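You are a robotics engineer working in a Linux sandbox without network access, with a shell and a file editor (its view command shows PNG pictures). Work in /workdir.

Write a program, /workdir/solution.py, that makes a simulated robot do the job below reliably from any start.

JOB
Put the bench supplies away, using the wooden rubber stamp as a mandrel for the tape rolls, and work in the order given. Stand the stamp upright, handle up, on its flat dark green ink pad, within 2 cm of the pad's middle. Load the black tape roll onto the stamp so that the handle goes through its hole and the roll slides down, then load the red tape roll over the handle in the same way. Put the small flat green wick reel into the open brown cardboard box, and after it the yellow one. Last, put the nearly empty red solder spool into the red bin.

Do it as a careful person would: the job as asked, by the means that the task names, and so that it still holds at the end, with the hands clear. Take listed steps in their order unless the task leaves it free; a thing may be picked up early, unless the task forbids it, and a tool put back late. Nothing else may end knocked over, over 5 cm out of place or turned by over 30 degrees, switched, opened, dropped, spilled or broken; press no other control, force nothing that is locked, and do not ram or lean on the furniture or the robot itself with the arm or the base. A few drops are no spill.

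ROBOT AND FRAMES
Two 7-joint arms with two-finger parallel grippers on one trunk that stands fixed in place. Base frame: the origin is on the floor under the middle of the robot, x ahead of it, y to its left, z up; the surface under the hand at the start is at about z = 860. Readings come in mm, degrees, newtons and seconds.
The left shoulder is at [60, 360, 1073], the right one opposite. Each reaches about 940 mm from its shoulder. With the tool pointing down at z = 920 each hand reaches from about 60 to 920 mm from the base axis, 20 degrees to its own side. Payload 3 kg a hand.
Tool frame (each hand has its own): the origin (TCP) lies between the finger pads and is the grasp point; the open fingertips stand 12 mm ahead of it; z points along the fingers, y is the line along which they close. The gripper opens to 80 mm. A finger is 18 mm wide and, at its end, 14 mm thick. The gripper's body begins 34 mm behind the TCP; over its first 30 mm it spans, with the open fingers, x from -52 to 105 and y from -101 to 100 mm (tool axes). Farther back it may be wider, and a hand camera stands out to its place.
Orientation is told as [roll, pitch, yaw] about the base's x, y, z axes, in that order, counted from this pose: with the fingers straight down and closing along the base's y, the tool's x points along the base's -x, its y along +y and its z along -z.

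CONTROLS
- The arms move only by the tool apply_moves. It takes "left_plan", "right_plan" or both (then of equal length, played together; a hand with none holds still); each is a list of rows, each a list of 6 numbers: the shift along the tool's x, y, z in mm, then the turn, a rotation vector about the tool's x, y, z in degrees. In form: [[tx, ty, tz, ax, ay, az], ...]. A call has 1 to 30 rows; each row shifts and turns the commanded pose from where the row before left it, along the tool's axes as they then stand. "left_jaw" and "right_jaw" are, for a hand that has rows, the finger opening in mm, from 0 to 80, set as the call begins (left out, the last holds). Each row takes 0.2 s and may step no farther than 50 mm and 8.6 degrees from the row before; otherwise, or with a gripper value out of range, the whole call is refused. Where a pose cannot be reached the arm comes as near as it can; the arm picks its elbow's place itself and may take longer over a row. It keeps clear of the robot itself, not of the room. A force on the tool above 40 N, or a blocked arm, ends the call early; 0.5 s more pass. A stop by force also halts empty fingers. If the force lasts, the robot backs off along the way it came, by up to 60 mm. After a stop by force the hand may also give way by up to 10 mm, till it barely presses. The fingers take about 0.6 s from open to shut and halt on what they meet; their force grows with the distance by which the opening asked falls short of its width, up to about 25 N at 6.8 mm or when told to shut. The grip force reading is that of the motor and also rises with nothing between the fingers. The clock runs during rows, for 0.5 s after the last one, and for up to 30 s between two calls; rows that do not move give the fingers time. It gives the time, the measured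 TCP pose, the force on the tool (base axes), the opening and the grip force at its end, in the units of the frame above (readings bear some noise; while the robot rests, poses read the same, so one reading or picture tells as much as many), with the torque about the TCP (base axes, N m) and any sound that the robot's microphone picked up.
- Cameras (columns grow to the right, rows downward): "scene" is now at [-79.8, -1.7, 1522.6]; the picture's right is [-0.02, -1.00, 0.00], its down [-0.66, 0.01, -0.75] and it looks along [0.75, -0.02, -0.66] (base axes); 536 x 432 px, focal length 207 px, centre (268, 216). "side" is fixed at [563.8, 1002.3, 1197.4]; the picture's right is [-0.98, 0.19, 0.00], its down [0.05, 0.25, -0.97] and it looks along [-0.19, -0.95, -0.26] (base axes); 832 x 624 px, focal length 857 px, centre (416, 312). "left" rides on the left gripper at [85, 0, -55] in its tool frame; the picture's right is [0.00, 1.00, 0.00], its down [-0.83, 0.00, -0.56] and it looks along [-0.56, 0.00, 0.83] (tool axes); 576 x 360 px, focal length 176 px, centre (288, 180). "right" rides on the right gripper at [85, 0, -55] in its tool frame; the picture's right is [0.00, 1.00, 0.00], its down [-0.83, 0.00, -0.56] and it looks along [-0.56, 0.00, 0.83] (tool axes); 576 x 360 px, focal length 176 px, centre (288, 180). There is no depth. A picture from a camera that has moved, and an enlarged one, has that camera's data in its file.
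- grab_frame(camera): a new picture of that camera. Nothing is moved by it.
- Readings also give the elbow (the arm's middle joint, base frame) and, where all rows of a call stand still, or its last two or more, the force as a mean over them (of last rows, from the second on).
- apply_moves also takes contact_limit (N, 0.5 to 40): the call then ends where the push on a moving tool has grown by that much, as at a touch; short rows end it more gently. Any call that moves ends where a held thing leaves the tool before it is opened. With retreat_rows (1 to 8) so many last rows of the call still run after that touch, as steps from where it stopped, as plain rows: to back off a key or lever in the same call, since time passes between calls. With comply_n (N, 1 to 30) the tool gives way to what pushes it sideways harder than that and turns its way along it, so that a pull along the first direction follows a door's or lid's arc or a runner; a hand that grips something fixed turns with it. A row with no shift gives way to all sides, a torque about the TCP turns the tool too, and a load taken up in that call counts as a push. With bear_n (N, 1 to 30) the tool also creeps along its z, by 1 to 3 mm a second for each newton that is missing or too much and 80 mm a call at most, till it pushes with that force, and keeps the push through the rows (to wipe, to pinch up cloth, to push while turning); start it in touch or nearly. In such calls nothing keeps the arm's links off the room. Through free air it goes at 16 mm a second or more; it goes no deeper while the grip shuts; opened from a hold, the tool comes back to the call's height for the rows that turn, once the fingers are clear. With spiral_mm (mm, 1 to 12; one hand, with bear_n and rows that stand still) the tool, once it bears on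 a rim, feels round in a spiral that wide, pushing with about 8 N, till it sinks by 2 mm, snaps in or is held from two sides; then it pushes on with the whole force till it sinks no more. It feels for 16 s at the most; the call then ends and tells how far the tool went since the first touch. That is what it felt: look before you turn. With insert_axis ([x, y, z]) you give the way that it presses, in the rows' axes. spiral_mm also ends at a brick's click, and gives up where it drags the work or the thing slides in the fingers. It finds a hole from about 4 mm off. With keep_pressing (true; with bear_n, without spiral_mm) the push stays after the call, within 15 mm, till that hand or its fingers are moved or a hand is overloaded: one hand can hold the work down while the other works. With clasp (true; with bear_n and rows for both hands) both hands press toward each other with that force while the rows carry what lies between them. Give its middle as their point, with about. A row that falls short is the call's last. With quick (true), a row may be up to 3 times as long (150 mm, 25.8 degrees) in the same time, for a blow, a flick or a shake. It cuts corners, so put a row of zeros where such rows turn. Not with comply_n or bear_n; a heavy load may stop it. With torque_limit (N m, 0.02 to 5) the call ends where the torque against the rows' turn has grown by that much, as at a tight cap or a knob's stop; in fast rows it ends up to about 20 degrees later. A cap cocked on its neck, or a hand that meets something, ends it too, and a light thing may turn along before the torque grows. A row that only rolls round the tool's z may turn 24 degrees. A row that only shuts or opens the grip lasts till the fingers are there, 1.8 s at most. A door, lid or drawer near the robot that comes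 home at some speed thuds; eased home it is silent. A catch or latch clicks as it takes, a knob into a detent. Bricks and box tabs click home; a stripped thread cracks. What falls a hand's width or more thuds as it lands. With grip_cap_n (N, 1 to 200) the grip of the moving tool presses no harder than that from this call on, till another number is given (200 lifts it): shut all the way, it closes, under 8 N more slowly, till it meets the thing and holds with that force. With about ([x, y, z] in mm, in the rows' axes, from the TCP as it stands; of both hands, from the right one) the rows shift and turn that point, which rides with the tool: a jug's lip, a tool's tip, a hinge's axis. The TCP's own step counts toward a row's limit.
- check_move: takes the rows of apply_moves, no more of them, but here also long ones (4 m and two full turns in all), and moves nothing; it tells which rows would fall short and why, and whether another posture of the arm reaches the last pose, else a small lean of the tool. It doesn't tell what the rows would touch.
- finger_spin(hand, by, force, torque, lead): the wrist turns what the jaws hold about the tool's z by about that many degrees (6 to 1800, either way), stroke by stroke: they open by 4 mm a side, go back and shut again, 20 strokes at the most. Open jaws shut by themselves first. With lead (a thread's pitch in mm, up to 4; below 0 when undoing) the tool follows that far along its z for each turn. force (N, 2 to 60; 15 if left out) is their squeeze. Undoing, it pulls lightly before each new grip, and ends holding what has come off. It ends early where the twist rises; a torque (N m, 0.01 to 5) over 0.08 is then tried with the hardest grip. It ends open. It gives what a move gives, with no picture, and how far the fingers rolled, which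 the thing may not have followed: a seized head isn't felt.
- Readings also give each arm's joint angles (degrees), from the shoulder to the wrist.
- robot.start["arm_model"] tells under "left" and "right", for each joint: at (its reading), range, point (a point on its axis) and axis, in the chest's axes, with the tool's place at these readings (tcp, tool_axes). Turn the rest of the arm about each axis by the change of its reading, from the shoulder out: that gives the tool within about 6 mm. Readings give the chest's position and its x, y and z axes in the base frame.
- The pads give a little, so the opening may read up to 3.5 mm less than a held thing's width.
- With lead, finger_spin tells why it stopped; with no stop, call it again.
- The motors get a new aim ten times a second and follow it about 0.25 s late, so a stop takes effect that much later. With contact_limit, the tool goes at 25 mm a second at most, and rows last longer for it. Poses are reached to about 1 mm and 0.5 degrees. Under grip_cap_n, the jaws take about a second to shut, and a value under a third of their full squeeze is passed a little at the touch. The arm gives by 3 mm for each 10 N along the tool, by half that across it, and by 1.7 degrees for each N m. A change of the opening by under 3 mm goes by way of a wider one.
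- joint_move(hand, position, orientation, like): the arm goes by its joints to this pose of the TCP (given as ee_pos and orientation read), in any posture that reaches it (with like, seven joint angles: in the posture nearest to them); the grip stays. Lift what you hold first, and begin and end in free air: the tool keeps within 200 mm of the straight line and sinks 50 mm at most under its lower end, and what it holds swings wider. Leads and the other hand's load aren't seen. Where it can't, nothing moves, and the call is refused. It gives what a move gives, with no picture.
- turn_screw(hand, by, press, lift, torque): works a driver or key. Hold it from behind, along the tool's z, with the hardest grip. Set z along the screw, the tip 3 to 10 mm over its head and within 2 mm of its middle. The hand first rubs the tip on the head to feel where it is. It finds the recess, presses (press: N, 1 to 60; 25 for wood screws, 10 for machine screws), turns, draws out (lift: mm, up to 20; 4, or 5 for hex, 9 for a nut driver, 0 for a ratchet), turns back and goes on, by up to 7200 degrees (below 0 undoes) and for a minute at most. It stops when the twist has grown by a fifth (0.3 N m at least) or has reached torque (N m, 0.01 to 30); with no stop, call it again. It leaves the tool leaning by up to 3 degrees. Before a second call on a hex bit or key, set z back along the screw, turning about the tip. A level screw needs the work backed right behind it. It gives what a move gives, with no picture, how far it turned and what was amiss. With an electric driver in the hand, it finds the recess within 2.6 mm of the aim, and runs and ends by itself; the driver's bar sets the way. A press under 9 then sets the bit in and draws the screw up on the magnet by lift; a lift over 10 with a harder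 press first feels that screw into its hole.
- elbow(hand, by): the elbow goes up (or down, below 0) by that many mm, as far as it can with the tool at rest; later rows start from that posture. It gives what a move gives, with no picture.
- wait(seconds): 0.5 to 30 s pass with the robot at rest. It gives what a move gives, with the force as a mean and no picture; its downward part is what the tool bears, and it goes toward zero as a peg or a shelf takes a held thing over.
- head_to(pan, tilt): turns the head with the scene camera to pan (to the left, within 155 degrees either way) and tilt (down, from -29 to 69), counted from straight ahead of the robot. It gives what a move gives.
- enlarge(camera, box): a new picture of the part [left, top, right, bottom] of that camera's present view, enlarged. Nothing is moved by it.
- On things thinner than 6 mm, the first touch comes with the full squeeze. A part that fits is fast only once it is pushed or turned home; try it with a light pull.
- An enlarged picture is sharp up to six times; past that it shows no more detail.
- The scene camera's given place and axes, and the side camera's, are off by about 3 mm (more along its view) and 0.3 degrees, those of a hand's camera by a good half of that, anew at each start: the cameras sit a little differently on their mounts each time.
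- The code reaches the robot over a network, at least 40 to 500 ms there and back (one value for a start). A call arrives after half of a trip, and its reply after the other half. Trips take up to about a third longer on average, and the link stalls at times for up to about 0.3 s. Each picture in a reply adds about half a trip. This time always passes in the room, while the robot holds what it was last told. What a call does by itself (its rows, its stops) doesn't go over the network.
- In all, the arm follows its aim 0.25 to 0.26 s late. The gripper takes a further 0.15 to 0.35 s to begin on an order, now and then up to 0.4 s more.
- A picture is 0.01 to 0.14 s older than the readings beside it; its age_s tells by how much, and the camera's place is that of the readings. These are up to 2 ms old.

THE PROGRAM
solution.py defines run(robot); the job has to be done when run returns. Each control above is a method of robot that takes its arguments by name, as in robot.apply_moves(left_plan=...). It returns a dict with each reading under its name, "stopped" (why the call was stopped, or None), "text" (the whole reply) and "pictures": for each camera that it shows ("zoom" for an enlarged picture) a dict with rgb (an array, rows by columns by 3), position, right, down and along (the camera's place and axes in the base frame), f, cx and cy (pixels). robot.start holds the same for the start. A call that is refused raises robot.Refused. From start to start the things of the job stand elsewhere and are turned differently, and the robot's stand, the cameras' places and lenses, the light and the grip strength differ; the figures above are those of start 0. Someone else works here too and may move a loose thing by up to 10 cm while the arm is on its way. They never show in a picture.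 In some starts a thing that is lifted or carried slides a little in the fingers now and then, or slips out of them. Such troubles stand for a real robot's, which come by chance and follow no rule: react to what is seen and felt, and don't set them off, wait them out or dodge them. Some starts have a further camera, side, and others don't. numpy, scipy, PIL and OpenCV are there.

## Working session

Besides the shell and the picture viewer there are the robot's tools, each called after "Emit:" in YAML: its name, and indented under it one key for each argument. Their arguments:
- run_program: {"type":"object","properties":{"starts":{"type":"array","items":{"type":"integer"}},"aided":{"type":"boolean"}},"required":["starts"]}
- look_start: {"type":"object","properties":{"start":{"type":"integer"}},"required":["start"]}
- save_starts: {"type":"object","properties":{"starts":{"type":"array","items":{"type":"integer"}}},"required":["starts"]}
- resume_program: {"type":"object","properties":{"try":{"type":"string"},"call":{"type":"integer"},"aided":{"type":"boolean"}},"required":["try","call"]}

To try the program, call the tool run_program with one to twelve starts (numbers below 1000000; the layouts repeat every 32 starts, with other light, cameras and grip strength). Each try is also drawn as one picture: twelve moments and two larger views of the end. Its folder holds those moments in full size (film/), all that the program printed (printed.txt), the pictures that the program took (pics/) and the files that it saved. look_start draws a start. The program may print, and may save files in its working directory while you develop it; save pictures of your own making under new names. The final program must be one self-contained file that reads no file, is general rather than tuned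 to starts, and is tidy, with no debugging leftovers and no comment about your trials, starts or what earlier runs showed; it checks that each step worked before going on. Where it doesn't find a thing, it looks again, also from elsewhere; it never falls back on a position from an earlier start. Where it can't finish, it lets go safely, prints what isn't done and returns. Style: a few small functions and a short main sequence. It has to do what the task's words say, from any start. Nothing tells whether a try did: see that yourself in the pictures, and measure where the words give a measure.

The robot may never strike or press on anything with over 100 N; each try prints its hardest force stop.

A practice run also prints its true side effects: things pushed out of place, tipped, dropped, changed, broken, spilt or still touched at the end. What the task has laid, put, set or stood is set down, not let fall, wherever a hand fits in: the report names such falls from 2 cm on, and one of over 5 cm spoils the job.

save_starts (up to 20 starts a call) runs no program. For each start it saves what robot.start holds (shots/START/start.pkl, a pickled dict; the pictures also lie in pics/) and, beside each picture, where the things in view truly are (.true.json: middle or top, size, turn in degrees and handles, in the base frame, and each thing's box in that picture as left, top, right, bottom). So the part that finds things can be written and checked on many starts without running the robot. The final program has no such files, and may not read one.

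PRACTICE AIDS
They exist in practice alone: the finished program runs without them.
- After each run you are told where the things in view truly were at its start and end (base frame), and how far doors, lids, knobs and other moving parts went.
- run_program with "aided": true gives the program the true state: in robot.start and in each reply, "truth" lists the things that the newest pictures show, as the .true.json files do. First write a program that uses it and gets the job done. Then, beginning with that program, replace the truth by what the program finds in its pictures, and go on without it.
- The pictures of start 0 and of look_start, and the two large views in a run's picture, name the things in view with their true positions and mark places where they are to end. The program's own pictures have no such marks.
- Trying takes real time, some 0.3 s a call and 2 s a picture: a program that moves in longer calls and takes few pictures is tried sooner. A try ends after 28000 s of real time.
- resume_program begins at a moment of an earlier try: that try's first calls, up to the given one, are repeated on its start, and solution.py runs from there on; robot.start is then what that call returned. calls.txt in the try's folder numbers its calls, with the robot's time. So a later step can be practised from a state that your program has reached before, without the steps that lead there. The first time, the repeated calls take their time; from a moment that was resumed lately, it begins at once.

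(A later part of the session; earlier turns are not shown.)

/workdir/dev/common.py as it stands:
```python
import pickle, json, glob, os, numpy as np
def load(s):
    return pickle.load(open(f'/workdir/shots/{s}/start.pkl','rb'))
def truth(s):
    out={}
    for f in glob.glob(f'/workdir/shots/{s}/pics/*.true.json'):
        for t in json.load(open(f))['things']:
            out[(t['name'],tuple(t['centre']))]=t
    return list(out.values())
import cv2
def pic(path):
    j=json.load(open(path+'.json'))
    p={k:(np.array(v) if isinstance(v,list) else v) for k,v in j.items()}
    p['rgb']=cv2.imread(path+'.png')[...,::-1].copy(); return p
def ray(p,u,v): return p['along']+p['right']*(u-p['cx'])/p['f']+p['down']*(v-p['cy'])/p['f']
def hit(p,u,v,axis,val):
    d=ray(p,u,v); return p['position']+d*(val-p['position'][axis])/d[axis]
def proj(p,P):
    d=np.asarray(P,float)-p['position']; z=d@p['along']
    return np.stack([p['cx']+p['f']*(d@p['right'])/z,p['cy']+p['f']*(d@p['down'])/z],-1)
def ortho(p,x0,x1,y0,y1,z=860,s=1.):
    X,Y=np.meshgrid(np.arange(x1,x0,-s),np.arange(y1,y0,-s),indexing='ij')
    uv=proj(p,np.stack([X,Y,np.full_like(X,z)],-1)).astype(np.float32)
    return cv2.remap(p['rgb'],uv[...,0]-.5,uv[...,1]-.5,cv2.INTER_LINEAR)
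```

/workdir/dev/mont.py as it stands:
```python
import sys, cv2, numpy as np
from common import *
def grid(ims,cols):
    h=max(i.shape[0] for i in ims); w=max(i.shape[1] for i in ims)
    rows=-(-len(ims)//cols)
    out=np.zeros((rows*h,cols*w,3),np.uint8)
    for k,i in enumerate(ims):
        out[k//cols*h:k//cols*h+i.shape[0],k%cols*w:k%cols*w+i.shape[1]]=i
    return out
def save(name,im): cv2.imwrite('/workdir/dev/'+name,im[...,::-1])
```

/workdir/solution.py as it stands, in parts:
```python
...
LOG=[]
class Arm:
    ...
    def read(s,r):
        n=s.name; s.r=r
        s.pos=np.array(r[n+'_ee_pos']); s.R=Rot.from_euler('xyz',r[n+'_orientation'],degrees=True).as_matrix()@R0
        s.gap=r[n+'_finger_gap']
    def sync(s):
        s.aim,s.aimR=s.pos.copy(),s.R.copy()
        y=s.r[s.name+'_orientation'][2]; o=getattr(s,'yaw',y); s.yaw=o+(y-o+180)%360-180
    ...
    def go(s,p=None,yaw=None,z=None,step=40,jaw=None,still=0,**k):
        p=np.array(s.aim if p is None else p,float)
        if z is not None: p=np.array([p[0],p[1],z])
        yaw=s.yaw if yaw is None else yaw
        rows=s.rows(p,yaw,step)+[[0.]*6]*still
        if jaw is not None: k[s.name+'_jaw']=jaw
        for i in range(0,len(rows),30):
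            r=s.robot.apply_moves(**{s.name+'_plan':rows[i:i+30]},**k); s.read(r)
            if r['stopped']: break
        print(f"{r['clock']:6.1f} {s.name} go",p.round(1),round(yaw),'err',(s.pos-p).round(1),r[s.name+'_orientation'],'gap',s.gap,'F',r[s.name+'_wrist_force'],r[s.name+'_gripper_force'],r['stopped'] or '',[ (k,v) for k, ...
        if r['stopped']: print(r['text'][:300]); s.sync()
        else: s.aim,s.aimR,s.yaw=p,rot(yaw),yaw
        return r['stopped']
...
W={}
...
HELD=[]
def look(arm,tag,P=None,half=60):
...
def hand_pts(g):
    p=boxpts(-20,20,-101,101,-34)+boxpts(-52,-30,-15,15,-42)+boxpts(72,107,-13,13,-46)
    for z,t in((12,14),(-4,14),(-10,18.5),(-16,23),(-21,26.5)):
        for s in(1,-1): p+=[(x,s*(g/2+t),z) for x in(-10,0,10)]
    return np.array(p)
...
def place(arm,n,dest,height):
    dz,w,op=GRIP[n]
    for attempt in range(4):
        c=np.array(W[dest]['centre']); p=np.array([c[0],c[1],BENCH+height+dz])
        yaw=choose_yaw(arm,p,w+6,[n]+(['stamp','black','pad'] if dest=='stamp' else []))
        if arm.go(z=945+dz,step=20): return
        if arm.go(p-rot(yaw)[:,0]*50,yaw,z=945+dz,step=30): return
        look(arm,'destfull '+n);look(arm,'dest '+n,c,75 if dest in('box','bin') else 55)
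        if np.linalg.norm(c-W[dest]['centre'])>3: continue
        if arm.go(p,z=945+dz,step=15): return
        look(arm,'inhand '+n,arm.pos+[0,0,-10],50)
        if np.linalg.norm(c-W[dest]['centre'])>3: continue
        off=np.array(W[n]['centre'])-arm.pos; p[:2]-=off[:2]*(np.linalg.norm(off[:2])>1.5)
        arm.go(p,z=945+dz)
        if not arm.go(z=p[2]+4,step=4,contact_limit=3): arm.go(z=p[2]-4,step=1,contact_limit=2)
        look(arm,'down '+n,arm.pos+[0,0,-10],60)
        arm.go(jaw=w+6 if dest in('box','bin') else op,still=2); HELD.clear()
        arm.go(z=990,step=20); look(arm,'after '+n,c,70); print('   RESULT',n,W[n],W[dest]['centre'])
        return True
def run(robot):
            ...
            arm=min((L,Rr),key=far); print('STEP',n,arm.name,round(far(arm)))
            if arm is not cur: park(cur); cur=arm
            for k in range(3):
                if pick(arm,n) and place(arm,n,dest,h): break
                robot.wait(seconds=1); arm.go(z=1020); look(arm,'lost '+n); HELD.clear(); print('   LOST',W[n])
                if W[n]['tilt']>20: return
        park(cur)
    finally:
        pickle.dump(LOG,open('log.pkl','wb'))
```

```bash
cd /workdir; grep -v -E '^(left_|right_|clock)' runs/004_start0/printed.txt | cut -c1-230 | head -130
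```

```text
   0.8 right go [ 476.3 -191.9 1171.9] 0 err [0.1 0.1 0. ] [0.0, 0.0, 0.0] gap 79.8 F [0.3, 0.1, 1.0] 0.1  
   2.7 right go [ 470. -430. 1170.] 0 err [0.1 0.6 0.1] [0.2, 0.0, 0.1] gap 79.8 F [-0.3, -0.8, 0.1] 0.0  
   3.8 left go [ 538.6  224.5 1115. ] 0 err [0.  0.1 0. ] [0.0, 0.0, 0.0] gap 80.0 F [0.4, -0.2, 0.5] 0.1  
   5.4 left go [ 470.  430. 1170.] 0 err [-0.1  0.4 -0.5] [-0.2, -0.1, -0.1] gap 80.0 F [0.4, -0.7, 0.4] 0.0  
STEP stamp left 648
   yaw 0.0 clear 39.6
   8.0 left go [ 493.  160. 1000.] 0 err [-0.3  0.2  0.8] [0.2, 0.1, 0.0] gap 50.1 F [0.1, 0.6, 0.1] 0.1  
   9.5 left go [493. 160. 945.] 0 err [0.1 1.  1.5] [0.0, 0.0, 0.0] gap 50.1 F [-0.2, -0.5, 0.4] 0.1  
  12.7 left go [493. 160. 889.] 0 err [-0.1 -0.3  0.5] [0.0, 0.0, 0.0] gap 50.1 F [-0.5, 0.5, 0.3] 0.1  
  14.6 left go [493. 160. 889.] 0 err [-0.1 -0.2  0.7] [0.0, 0.0, 0.4] gap 10.9 F [-0.2, -0.1, 0.4] 24.8  
  16.1 left go [493. 160. 919.] 0 err [0.1 0.3 0.1] [0.0, 0.0, 0.4] gap 10.9 F [0.4, 0.1, -1.4] 25.1  
   held stamp [ 0.1 -0.3  0.1] tilt 0 yaw 42.0
   yaw -1.0 clear 17.5
  17.6 left go [493. 160. 974.] 0 err [-0.1 -0.7  0.8] [0.0, 0.0, 0.4] gap 10.9 F [0.0, -0.4, 0.7] 25.0  
  20.0 left go [714.  123.9 974. ] -1 err [ 0.6  1.  -0.1] [-0.2, 0.0, -1.3] gap 10.8 F [0.4, -0.4, 0.1] 25.1  
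   held stamp [ 0.6  0.1 -0.1] tilt 0 yaw 42.0
   held stamp [ 0.6  0.1 -0.1] tilt 0 yaw 42.0
  21.9 left go [664. 125. 974.] -1 err [-0.5 -0.1 -0.1] [-0.2, 0.0, -1.3] gap 10.8 F [-0.3, 0.4, -0.8] 25.3  
   held stamp [-0.5  0.1 -0.1] tilt 0 yaw 42.0
  23.0 left go [664. 125. 974.] -1 err [-0.3  0.  -0.2] [-0.2, 0.0, -1.3] gap 10.8 F [0.2, 0.8, 0.2] 24.9  
  27.2 left go [664.  125.  903.5] -1 err [0.5 0.2 0.2] [-0.2, -0.1, -1.3] gap 10.8 F [0.3, 0.3, -0.5] 24.7  
  28.9 left go [664.  125.  895.5] -1 err [0.7 0.1 4.6] [-0.2, 0.0, -1.3] gap 10.8 F [-0.6, 0.9, 0.8] 25.0 stopped in row 5 (left hand): the force on the tool changed by as much as was asked; the commanded pose now lies on the row
r
   held stamp [-0.3 -0.1  0.1] tilt 0 yaw 42.0
  30.4 left go [664.7 125.1 900.1] -1 err [ 0.  -0.1 -0.1] [0.3, 0.0, -1.3] gap 49.5 F [0.7, -0.1, 0.5] 0.1  
  32.1 left go [664.7 125.1 990. ] -1 err [-0.7 -0.9 -0.1] [0.3, 0.0, -1.3] gap 49.5 F [0.4, -0.5, -0.4] 0.0  
   MOVED stamp [665.0, 125.0, 900.0] 41.0 -> [666.0, 121.0, 900.0] 38.0 0
   RESULT stamp {'name': 'rubber stamp', 'centre': [666.0, 121.0, 900.0], 'size': [40.0, 26.0, 60.0], 'yaw': 38.0, 'tilt': 0, 'foot_top_z': [870.0, 930.0]} [664.0, 125.0, 865.0]
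STEP black left 651
   yaw 2.0 clear 99.0
  35.8 left go [ 463.  448. 1000.] 2 err [-0.4 -1.3  1.6] [0.3, 0.1, 2.5] gap 79.8 F [0.9, -0.2, 0.7] 0.1  
  37.6 left go [463. 448. 904.] 2 err [0.3 0.  1.8] [0.3, 0.1, 2.6] gap 79.8 F [1.2, -0.6, -0.1] 0.0  
  40.4 left go [463. 448. 877.] 2 err [-1.2 -1.   0.9] [0.3, 0.0, 2.5] gap 79.8 F [-0.2, -0.2, 0.0] 0.0  
  42.6 left go [463. 448. 877.] 2 err [-1.2 -0.9  0.9] [0.3, 0.1, 2.6] gap 61.5 F [-0.8, 0.6, -1.0] 25.3  
  44.0 left go [463. 448. 907.] 2 err [-1.4  0.4  1.4] [0.3, 0.0, 2.6] gap 61.5 F [0.1, 0.7, -0.2] 25.3  
   held black [-1.4 -0.5  8.4] tilt 0 yaw -32.0
   yaw -2.0 clear 66.3
  45.6 left go [463. 448. 962.] 2 err [-2.2 -1.2  1.5] [0.3, 0.1, 2.6] gap 61.5 F [0.0, 0.1, 0.0] 24.9  
  48.1 left go [716.  119.7 962. ] -2 err [-112.9  142.8   -0.4] [0.3, 0.3, 0.2] gap 0.0 F [-0.3, -1.2, 0.0] 19.1 stopped in row 10 (left hand): the held thing left the tool; the commanded pose is now the measured one 
  50.8 left go [ 603.1  262.5 1020. ] 0 err [-0.9  0.9  0.6] [0.3, 0.2, 0.2] gap 0.0 F [0.2, 0.0, -1.2] 20.0  
   held black [ 73.3 102.1 152.4] tilt 0 yaw -40.0
   LOST {'name': 'insulating tape', 'centre': [528.0, 366.0, 869.0], 'size': [62.0, 62.0, 19.0], 'yaw': -40.0, 'tilt': 0, 'foot_top_z': [860.0, 879.0]}
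   yaw 1.0 clear 66.1
  52.7 left go [ 528.  366. 1000.] 1 err [-0.6  0.9  0. ] [0.0, 0.1, 1.0] gap 79.7 F [0.6, -0.4, 0.2] 0.1  
  54.4 left go [528. 366. 904.] 1 err [-1.2  0.9  0.5] [0.1, 0.3, 1.0] gap 79.7 F [0.0, -0.2, 0.7] 0.3  
  56.6 left go [528. 366. 877.] 1 err [-0.4  1.6  0.5] [0.1, 0.3, 1.0] gap 79.7 F [0.5, 0.0, 0.1] 0.0  
  58.1 left go [528. 366. 877.] 1 err [-0.2  1.3  0.8] [0.1, 0.3, 1.0] gap 60.6 F [0.4, -0.9, -0.2] 24.6  
  59.6 left go [528. 366. 907.] 1 err [-1.   1.4  1.4] [0.1, 0.3, 1.0] gap 60.6 F [0.2, -1.1, -0.9] 24.9  
   held black [-0.  -0.4  8.4] tilt 0 yaw -41.0
   yaw -2.0 clear 66.3
  61.2 left go [528. 366. 962.] 1 err [-1.   1.3  0.4] [0.1, 0.3, 1.0] gap 60.6 F [0.1, 1.0, -0.1] 24.9  
  64.0 left go [716.  119.7 962. ] -2 err [-1.   3.1  0.3] [0.2, -0.2, -1.2] gap 60.6 F [0.1, -0.3, -0.6] 25.2  
   held black [ 0.  -0.8  8.3] tilt 1 yaw -40.0
   held black [ 0.  -0.8  8.3] tilt 1 yaw -40.0
  65.9 left go [666. 121. 962.] -2 err [-0.4  1.3  0.7] [0.1, 0.1, -1.7] gap 60.6 F [0.3, 0.0, 0.1] 24.7  
   held black [-0.4 -0.3  7.7] tilt 0 yaw -41.0
  67.0 left go [666. 121. 962.] -2 err [-0.2  1.5  0.7] [0.1, 0.2, -1.7] gap 60.6 F [0.2, -0.9, -0.3] 25.0  
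  70.7 left go [666.  121.  904.5] -2 err [-0.9  1.7  1. ] [0.2, 0.2, -1.7] gap 60.6 F [0.7, 0.7, 0.4] 24.7  
  72.6 left go [666.  121.  896.5] -2 err [-1.   1.6  5. ] [0.1, 0.2, -1.7] gap 60.6 F [0.0, 0.0, 0.1] 24.3 stopped in row 7 (left hand): the force on the tool changed by as much as was asked; the commanded pose now lies on the ro
righ
   held black [-0.  -0.6  8.5] tilt 0 yaw -41.0
  74.1 left go [665.  122.6 901.5] -2 err [-0.1 -0.1  0. ] [0.1, -0.3, -1.7] gap 79.8 F [-0.3, 0.0, 0.4] 0.1  
  75.7 left go [665.  122.6 990. ] -2 err [ 0.2  0.4 -0.5] [0.1, -0.3, -1.7] gap 79.8 F [0.1, 0.4, -0.4] 0.0  
   RESULT black {'name': 'insulating tape', 'centre': [665.0, 122.0, 893.0], 'size': [62.0, 62.0, 19.0], 'yaw': -43.0, 'tilt': 0, 'foot_top_z': [883.0, 902.0]} [666.0, 121.0, 900.0]
STEP red left 651
   yaw -2.0 clear 40.0
  77.9 left go [ 663.  340. 1000.] -2 err [-1.7  1.   0. ] [0.0, -0.3, -1.8] gap 79.8 F [0.2, -0.4, 0.7] 0.2  
  79.6 left go [663. 340. 904.] -2 err [-0.6  1.2 -0.1] [0.1, -0.3, -1.7] gap 79.8 F [0.2, 0.0, 0.3] 0.0  
  81.7 left go [663. 340. 877.] -2 err [-0.3  0.3  0. ] [0.1, -0.3, -1.7] gap 79.8 F [-0.7, 0.5, -0.8] 0.1  
  83.6 left go [663. 340. 877.] -2 err [-0.4  0.3 -0.1] [0.1, -0.3, -1.7] gap 61.5 F [0.5, 0.1, -0.3] 25.1  
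  85.1 left go [663. 340. 907.] -2 err [-0.5  0.  -0.2] [0.1, -0.3, -1.7] gap 61.5 F [-0.9, 0.3, -0.7] 25.2  
   held red [-0.5  0.   7.8] tilt 0 yaw 88.0
   yaw -2.0 clear 66.3
  86.7 left go [663. 340. 962.] -2 err [-1.4  0.1  0.5] [0.1, -0.3, -1.7] gap 60.8 F [-0.1, 0.5, -1.7] 24.0  
  89.2 left go [716.  119.7 962. ] -2 err [ 0.2 -0.5  0.5] [-0.1, -0.2, -1.2] gap 60.8 F [0.2, -1.0, -0.3] 23.7  
   held red [-0.8 -0.2  7.5] tilt 0 yaw 84.0
   held red [-0.8 -0.2  8.5] tilt 0 yaw 84.0
  91.0 left go [666. 121. 962.] -2 err [-0.3  1.2  0.1] [-0.1, -0.2, -1.2] gap 60.8 F [0.7, 0.5, -0.1] 24.0  
   held red [-0.3 -0.2  8.1] tilt 0 yaw 84.0
  92.1 left go [666. 121. 962.] -2 err [-0.3  1.2  0. ] [-0.1, -0.2, -1.2] gap 60.8 F [0.1, -0.4, -0.3] 24.0  
  94.7 left go [666.  121.  923.5] -2 err [ 0.3 -0.1 -0.4] [-0.1, -0.2, -1.2] gap 60.8 F [-0.3, 0.4, -0.7] 24.0  
  96.5 left go [666.  121.  915.5] -2 err [ 0.7 -0.4  4.3] [-0.1, -0.2, -1.2] gap 60.8 F [0.6, 0.2, 0.2] 24.0 stopped in row 6 (left hand): the force on the tool changed by as much as was asked; the commanded pose now lies on the 
rig
   held red [-0.3  0.4  7.8] tilt 0 yaw 83.0
  98.0 left go [666.7 120.6 919.8] -1 err [-0.1  0.   0. ] [-0.1, -0.2, -1.2] gap 80.0 F [-0.1, 0.1, 0.2] 0.0  
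  99.4 left go [666.7 120.6 990. ] -1 err [ 0.2  0.7 -0.3] [-0.1, -0.2, -1.2] gap 80.0 F [-0.2, 0.0, 0.3] 0.0  
   RESULT red {'name': 'insulating tape', 'centre': [667.0, 121.0, 912.0], 'size': [62.0, 62.0, 19.0], 'yaw': 82.0, 'tilt': 0, 'foot_top_z': [902.0, 921.0]} [666.0, 121.0, 900.0]
STEP green right 644
 100.5 left go [ 666.7  120.6 1020. ] -1 err [ 0.   1.1 -0.6] [-0.1, -0.2, -1.2] gap 80.0 F [-0.2, 0.2, 0.0] 0.1  
 103.0 left go [ 470.  430. 1170.] 0 err [-0.6 -0.7 -0.1] [-0.1, -0.1, -0.3] gap 80.0 F [0.3, -0.6, -0.7] 0.2  
   yaw 1.0 clear 19.5
 106.4 right go [ 613.  -29. 1000.] 1 err [ 0.   0.8 -0.4] [-0.1, 0.0, 0.7] gap 66.2 F [0.6, 1.1, 1.0] 0.0  
 108.2 right go [613. -29. 894.] 1 err [ 0.8  0.6 -1.2] [0.0, -0.1, 0.8] gap 66.2 F [0.0, -1.1, 0.0] 0.1  
 110.1 right go [613.  -29.  873.5] 1 err [ 0.3  1.1 -0.4] [0.1, -0.1, 0.8] gap 66.2 F [0.2, 0.7, 0.6] 0.1  
 112.0 right go [613.  -29.  873.5] 1 err [ 0.4  0.9 -0.5] [0.1, -0.1, 0.7] gap 44.3 F [0.4, -0.7, -0.2] 24.4  
 113.5 right go [613.  -29.  903.5] 1 err [ 0.2  0.6 -0.3] [0.0, -0.1, 0.7] gap 44.3 F [0.8, -0.2, 0.3] 25.6  
   held green [0.2 0.4 8.2] tilt 0 yaw -27.0
   yaw 2.0 clear 5.2
 115.1 right go [613.  -29.  958.5] 1 err [ 0.4  0.1 -1.1] [0.0, 0.0, 0.8] gap 44.3 F [0.7, 0.1, -0.3] 25.0  
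 116.7 right go [540.  -89.2 958.5] 2 err [-0.5  0.2 -0.3] [0.0, 0.1, 2.1] gap 44.3 F [-0.4, -0.4, 0.3] 24.9  
   held green [0.5 0.  8.2] tilt 0 yaw -27.0
   held green [0.5 0.  8.2] tilt 0 yaw -27.0
 118.6 right go [490.  -91.  958.5] 2 err [-0.2  0.7 -0.8] [0.0, 0.0, 2.2] gap 44.3 F [-0.1, 0.6, -0.4] 25.6  
   held green [-0.2  0.3  7.7] tilt 0 yaw -27.0
 119.6 right go [490.  -91.  958.5] 2 err [ 0.2  0.5 -0.8] [0.0, 0.1, 2.2] gap 44.3 F [-0.1, -0.3, 1.1] 24.7  
 124.3 right go [490.  -91.  880.5] 2 err [-0.1  0.2 -0.1] [0.0, 0.1, 2.2] gap 44.3 F [-0.1, -0.2, 0.1] 25.3  
 126.0 right go [490.  -91.  872.5] 2 err [0.  0.2 4.3] [0.0, 0.0, 2.2] gap 44.3 F [-0.3, -0.2, 1.0] 25.0 stopped in row 5 (right hand): the force on the tool changed by as much as was asked; the commanded pose now lies on the row
   held green [ 0.  -0.2  8.8] tilt 0 yaw -27.0
 127.8 right go [490.  -90.8 876.8] 2 err [0. 0. 0.] [0.0, 0.0, 2.2] gap 52.3 F [1.3, -0.3, 0.1] 0.1  
 129.7 right go [490.  -90.8 990. ] 2 err [-0.5  0.2 -0.2] [0.0, 0.0, 2.2] gap 52.3 F [-0.2, 0.0, -0.2] 0.0  
   RESULT green {'name': 'desoldering wick reel', 'centre': [489.0, -91.0, 868.0], 'size': [46.0, 45.0, 9.0], 'yaw': -25.0, 'tilt': 0, 'foot_top_z': [864.0, 873.0]} [490.0, -91.0, 880.0]
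STEP yellow left 623
 130.9 right go [ 490.   -90.8 1020. ] 2 err [0.  0.5 0.2] [0.0, 0.0, 2.1] gap 52.3 F [-0.9, 0.0, -0.1] 0.0  
 133.4 right go [ 470. -430. 1170.] 0 err [-0.9  0.6 -0.5] [0.1, 0.1, 0.1] gap 80.2 F [-0.4, -0.3, 0.1] 0.0  
   yaw 14.0 clear 15.9
 136.7 left go [ 538.   70. 1000.] 14 err [-2.7 -0.9 -1.5] [0.0, 0.1, 13.3] gap 66.0 F [0.4, -0.1, 0.1] 0.0  
 138.4 left go [538.  70. 894.] 14 err [-2.1 -1.9 -0.7] [0.0, 0.1, 13.3] gap 66.0 F [-0.7, -0.7, -0.4] 0.1  
 140.3 left go [538.   70.  873.5] 14 err [-2.7 -0.6 -1. ] [0.0, 0.0, 13.4] gap 66.0 F [-0.3, 0.5, -0.2] 0.0  
 142.7 left go [538.   70.  873.5] 14 err [-2.6 -0.6 -1.2] [0.0, 0.0, 13.4] gap 44.6 F [-0.3, 0.1, -0.1] 25.0  
 144.1 left go [538.   70.  903.5] 14 err [-3.1 -0.9 -0.7] [0.0, 0.0, 13.4] gap 44.6 F [-0.2, -0.2, -0.5] 25.1  
   held yellow [-2.3  0.4  7.8] tilt 0 yaw -190.0
   yaw 4.0 clear 8.6
 145.7 left go [538.   70.  958.5] 14 err [-2.8 -0.8 -0.4] [0.0, 0.1, 13.4] gap 44.5 F [0.1, 0.5, -0.7] 23.7  
 147.6 left go [539.9 -87.8 958.5] 4 err [-3.4 -0.4  0. ] [0.3, 0.2, 3.5] gap 44.5 F [-0.5, -1.0, 0.0] 23.5  
   held yellow [-2.5  0.   8.5] tilt 0 yaw -179.0
   held yellow [-2.5  0.   8.5] tilt 0 yaw -179.0
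 149.5 left go [490.  -91.  958.5] 4 err [-3.7 -0.3 -0.9] [0.2, 0.1, 3.1] gap 44.5 F [0.7, 0.9, -0.1] 23.4  
   held yellow [-2.7  0.1  7.6] tilt 0 yaw -179.0
 150.5 left go [487.3 -91.3 958.5] 4 err [-4.   0.  -0.8] [0.2, 0.1, 3.1] gap 44.5 F [0.1, -0.4, 0.0] 23.1  
 154.9 left go [487.3 -91.3 889.5] 4 err [-3.5 -0.5 -0.5] [0.2, 0.2, 3.1] gap 44.5 F [-0.3, -0.1, -0.3] 23.0  
```

```bash
cd /workdir/dev; cat > showlog.py <<'E'
import sys
from mont import *
L=pickle.load(open(sys.argv[1]+'/log.pkl','rb'))
pat=sys.argv[2].split(',')
ims=[]
for i,e in enumerate(L):
    if any(q in e['tag'] for q in pat):
        im=cv2.resize(e['pic']['rgb'],(432,270),interpolation=cv2.INTER_AREA); cv2.putText(im,f"{i} {e['tag']}",(4,16),0,.55,(255,0,255),2); ims.append(im)
save('m1.png',grid(ims[:24],4)); print(len(ims),[L[k]['pic']['rgb'].shape for k in (0,3)])
E
python3 showlog.py ../runs/004_start0 stamp,black,red
```

```text
36 [(360, 576, 3), (360, 576, 3)]
```

View /workdir/dev/m1.png

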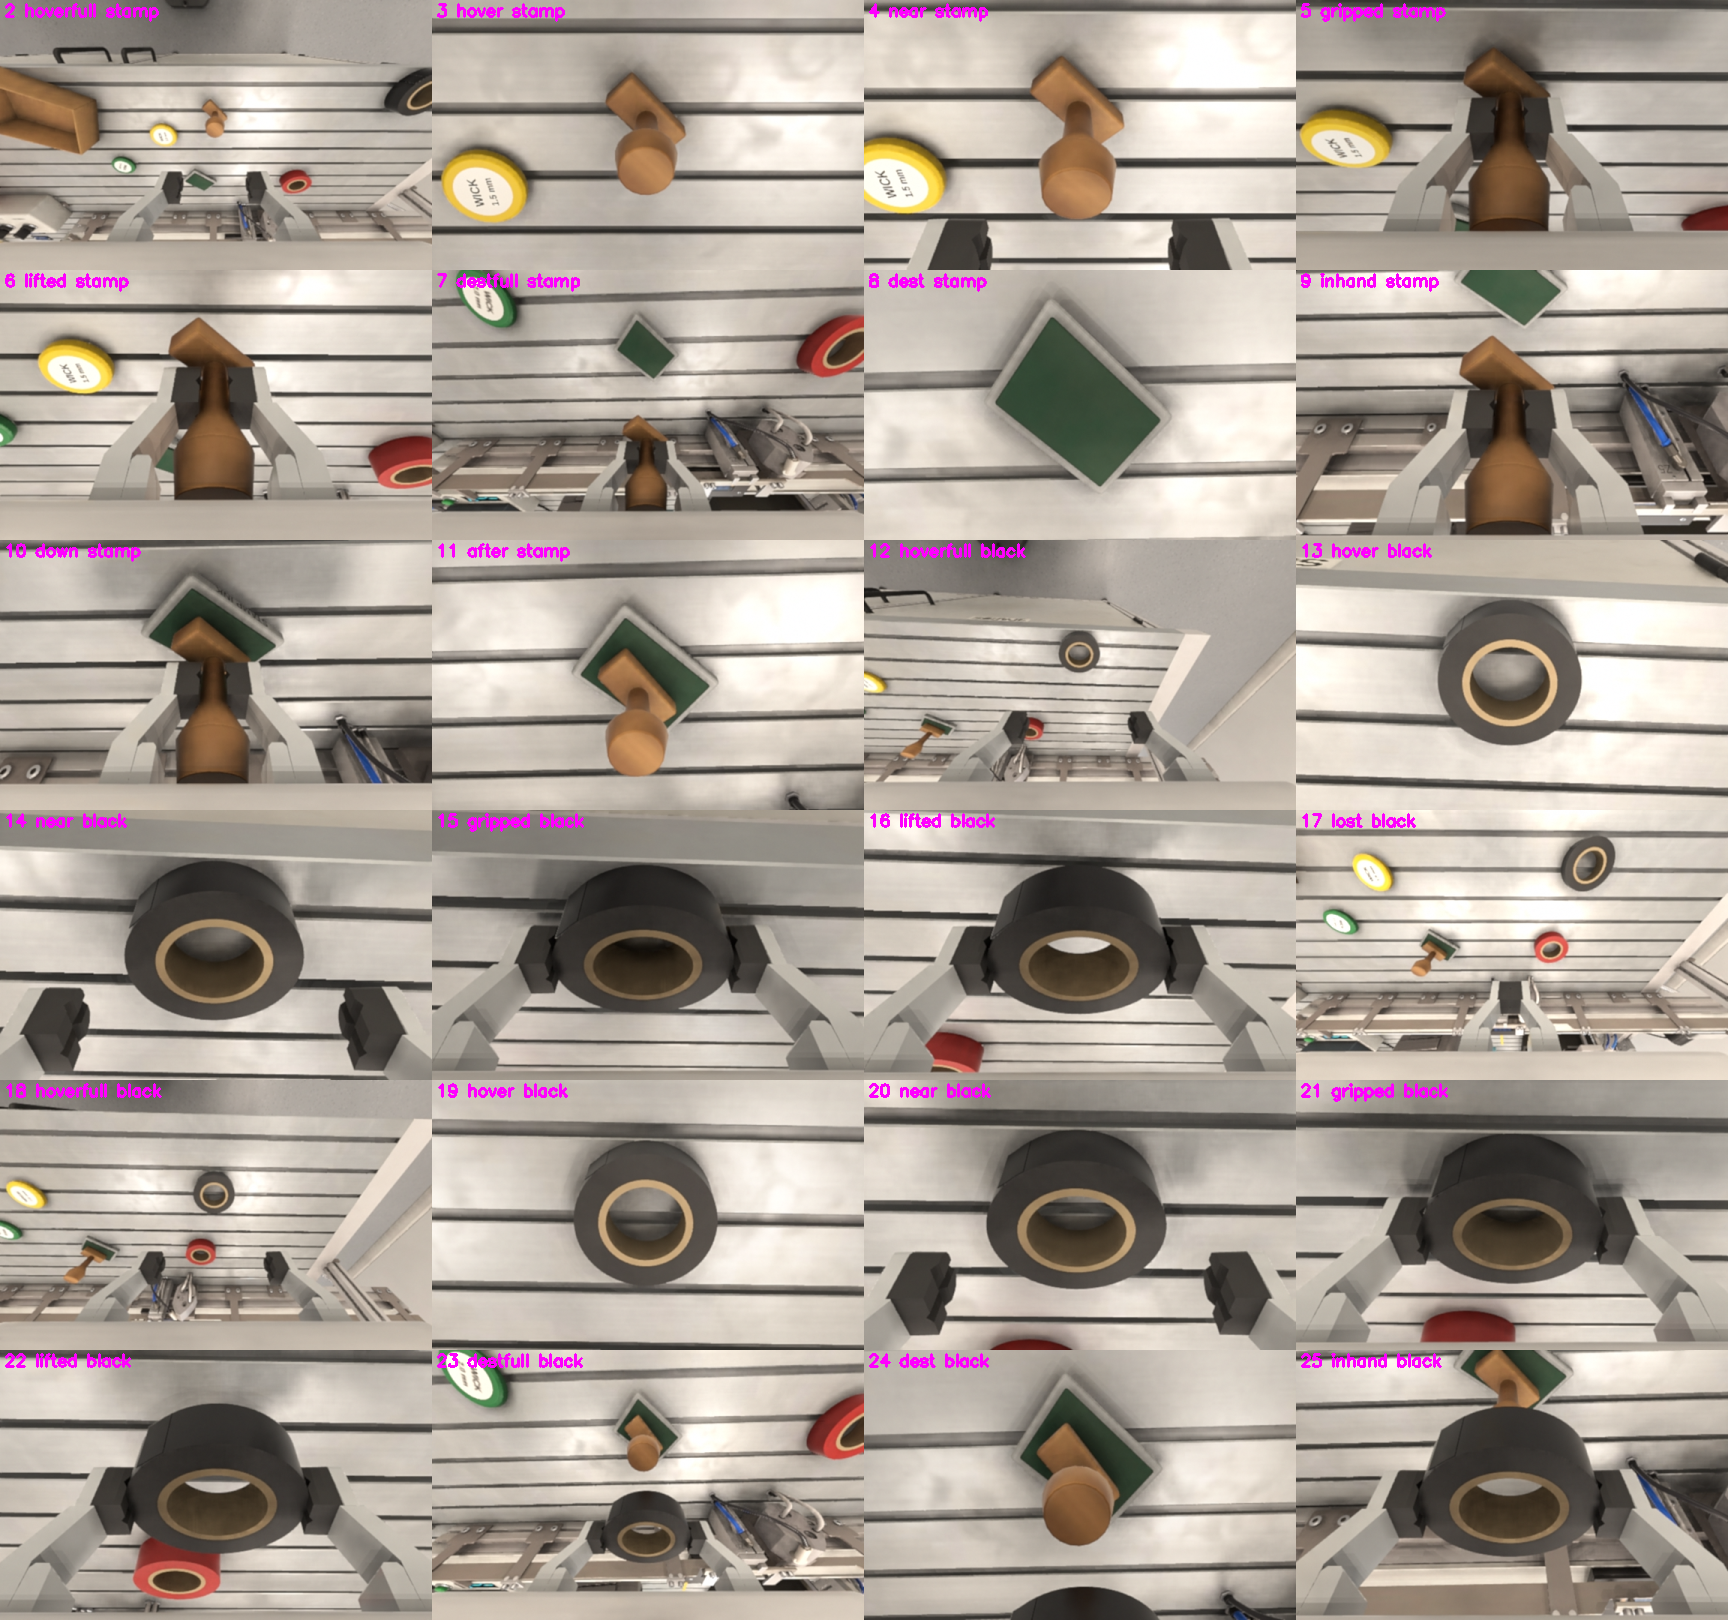

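```bash
cd /workdir/dev; python3 showlog.py ../runs/004_start0 "down black,after black,dest red,down red,after red,near green,dest green,inhand green,down green,after green,dest yellow,after yellow,spool"; sed -n '/STEP spool/,$p' ../runs/004_start0/printed.txt | cut -c1-200 | head -8; grep -A30 "stopped in row 10" ../runs/004_start0/printed.txt | head -5
```

```text
22 [(360, 576, 3), (360, 576, 3)]
STEP spool right 577
 161.1 left go [ 483.8  -92.  1020. ] 3 err [ 0.3  1.1 -0.3] [0.2, 0.1, 3.1] gap 52.1 F [0.4, -0.8, -0.5] 0.0  
 164.3 left go [ 470.  430. 1170.] 0 err [-3.   1.9 -3.2] [-0.2, -0.1, 0.3] gap 79.9 F [-0.3, -1.1, -0.7] 0.1  
   yaw -1.0 clear 43.2
 166.5 right go [ 522. -288. 1000.] -1 err [-2.5  1.5  0.1] [0.1, 0.4, -1.2] gap 80.2 F [-0.4, 0.0, -0.2] 0.0  
 168.0 right go [ 522. -288.  927.] -1 err [-1.3  2.2 -0.1] [0.2, 0.3, -1.2] gap 80.2 F [-0.3, 0.3, 0.4] 0.1  
 169.9 right go [ 522. -288.  902.] -1 err [-1.6  0.9  0.8] [0.2, 0.3, -1.2] gap 80.2 F [-0.9, 0.3, 0.1] 0.0  
 172.0 right go [ 522. -288.  902.] -1 err [-1.6  0.9  0.6] [0.1, 0.3, -1.2] gap 58.8 F [-0.2, 0.6, -0.1] 25.1  
  48.1 left go [716.  119.7 962. ] -2 err [-112.9  142.8   -0.4] [0.3, 0.3, 0.2] gap 0.0 F [-0.3, -1.2, 0.0] 19.1 stopped in row 10 (left hand): the held thing left the tool; the commanded pose is now the measured one 
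clock: 48.1
left_ee_pos: [603.1, 262.5, 961.6]
left_orientation: [0.3, 0.3, 0.2]
left_wrist_force: [-0.3, -1.2, 0.0]
```

View /workdir/dev/m1.png

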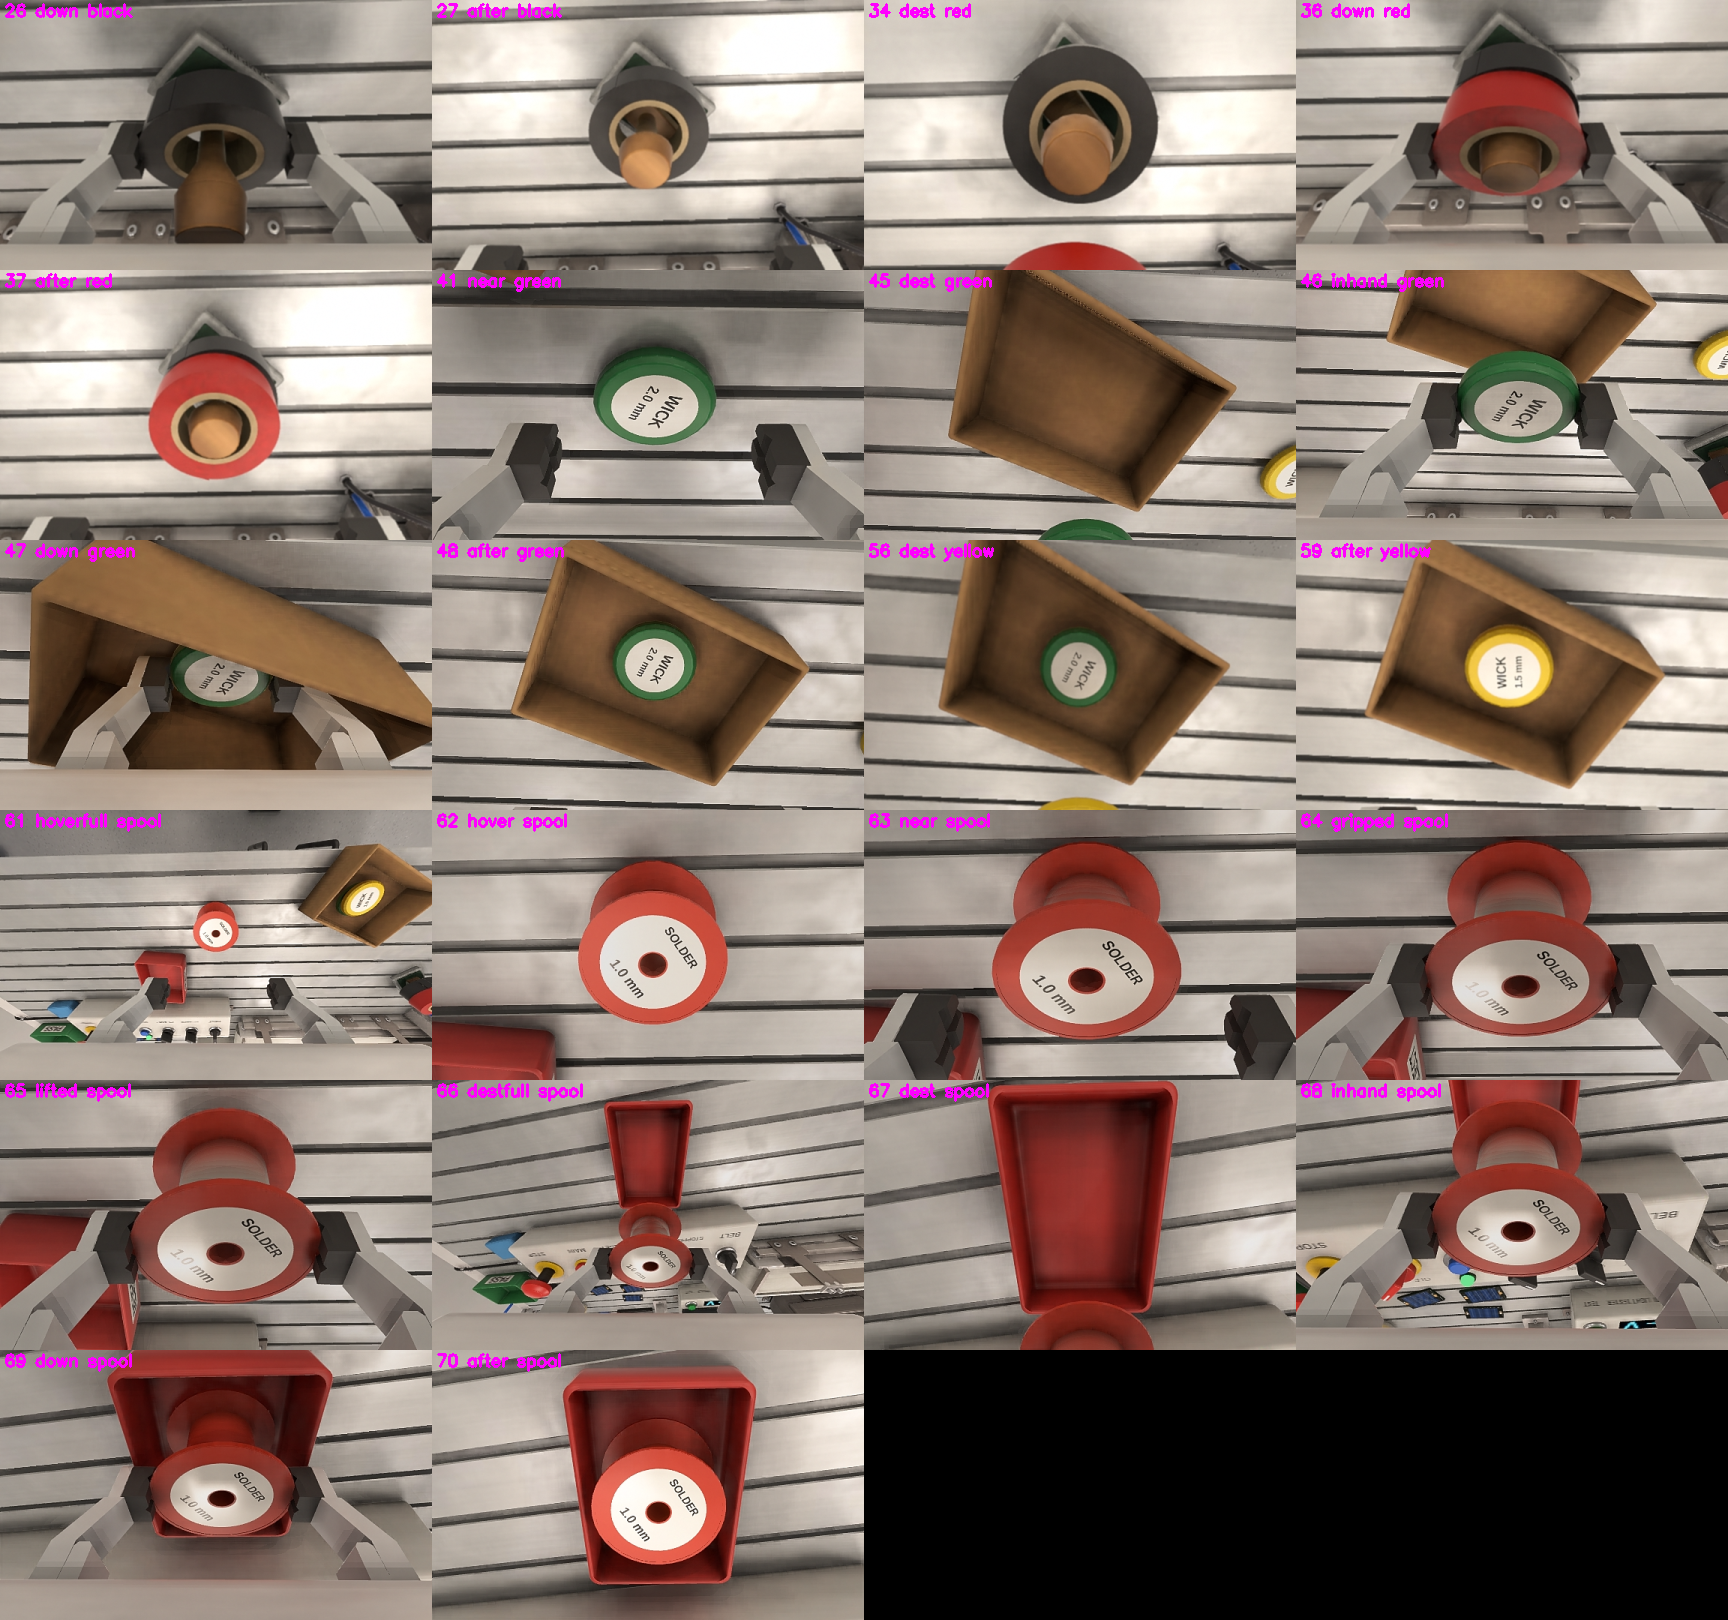

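```bash
cd /workdir; python3 - <<'E'
s=open('solution.py').read()
s=s.replace("for z,t in((12,14),(-4,14)","for z,t in((12,0),(12,5),(12,10),(12,14),(4,14),(-4,14)")
s=s.replace("""        if r['stopped']: print(r['text'][:300]); s.sync()
""","""        if r['stopped'] and "row's line" in r['stopped']:
            d=(p-s.aim)/np.linalg.norm(p-s.aim); s.aim=s.aim+d*(d@(s.pos-s.aim))
        elif r['stopped']: s.sync()
""")
s=s.replace("""        arm.go(jaw=w+6 if dest in('box','bin') else op,still=2); HELD.clear()
""","""        arm.go(jaw=w+6 if dest in('box','bin') else op,still=2); HELD.clear()
        if n=='stamp': look(arm,'opened '+n,arm.pos+[0,0,-10],60); print('   opened',W[n])
""")
s=s.replace("""r['stopped'] or '',[ (k,v) for k,v in r.items() if 'sound' in k or 'hear' in k or 'micro' in k] or '')""","""(r['stopped'] or '')[:90],[ (k,v) for k,v in r.items() if not k.startswith(('left','right','chest','head','clock','text','stopped','truth','pictures'))] or '')""")
s=s.replace("        pickle.dump(LOG,open('log.pkl','wb'))","        pickle.dump(LOG,open('log.pkl','wb')); print('.'*3000)")
open('solution.py','w').write(s)
E
```

```text
(no output)
```

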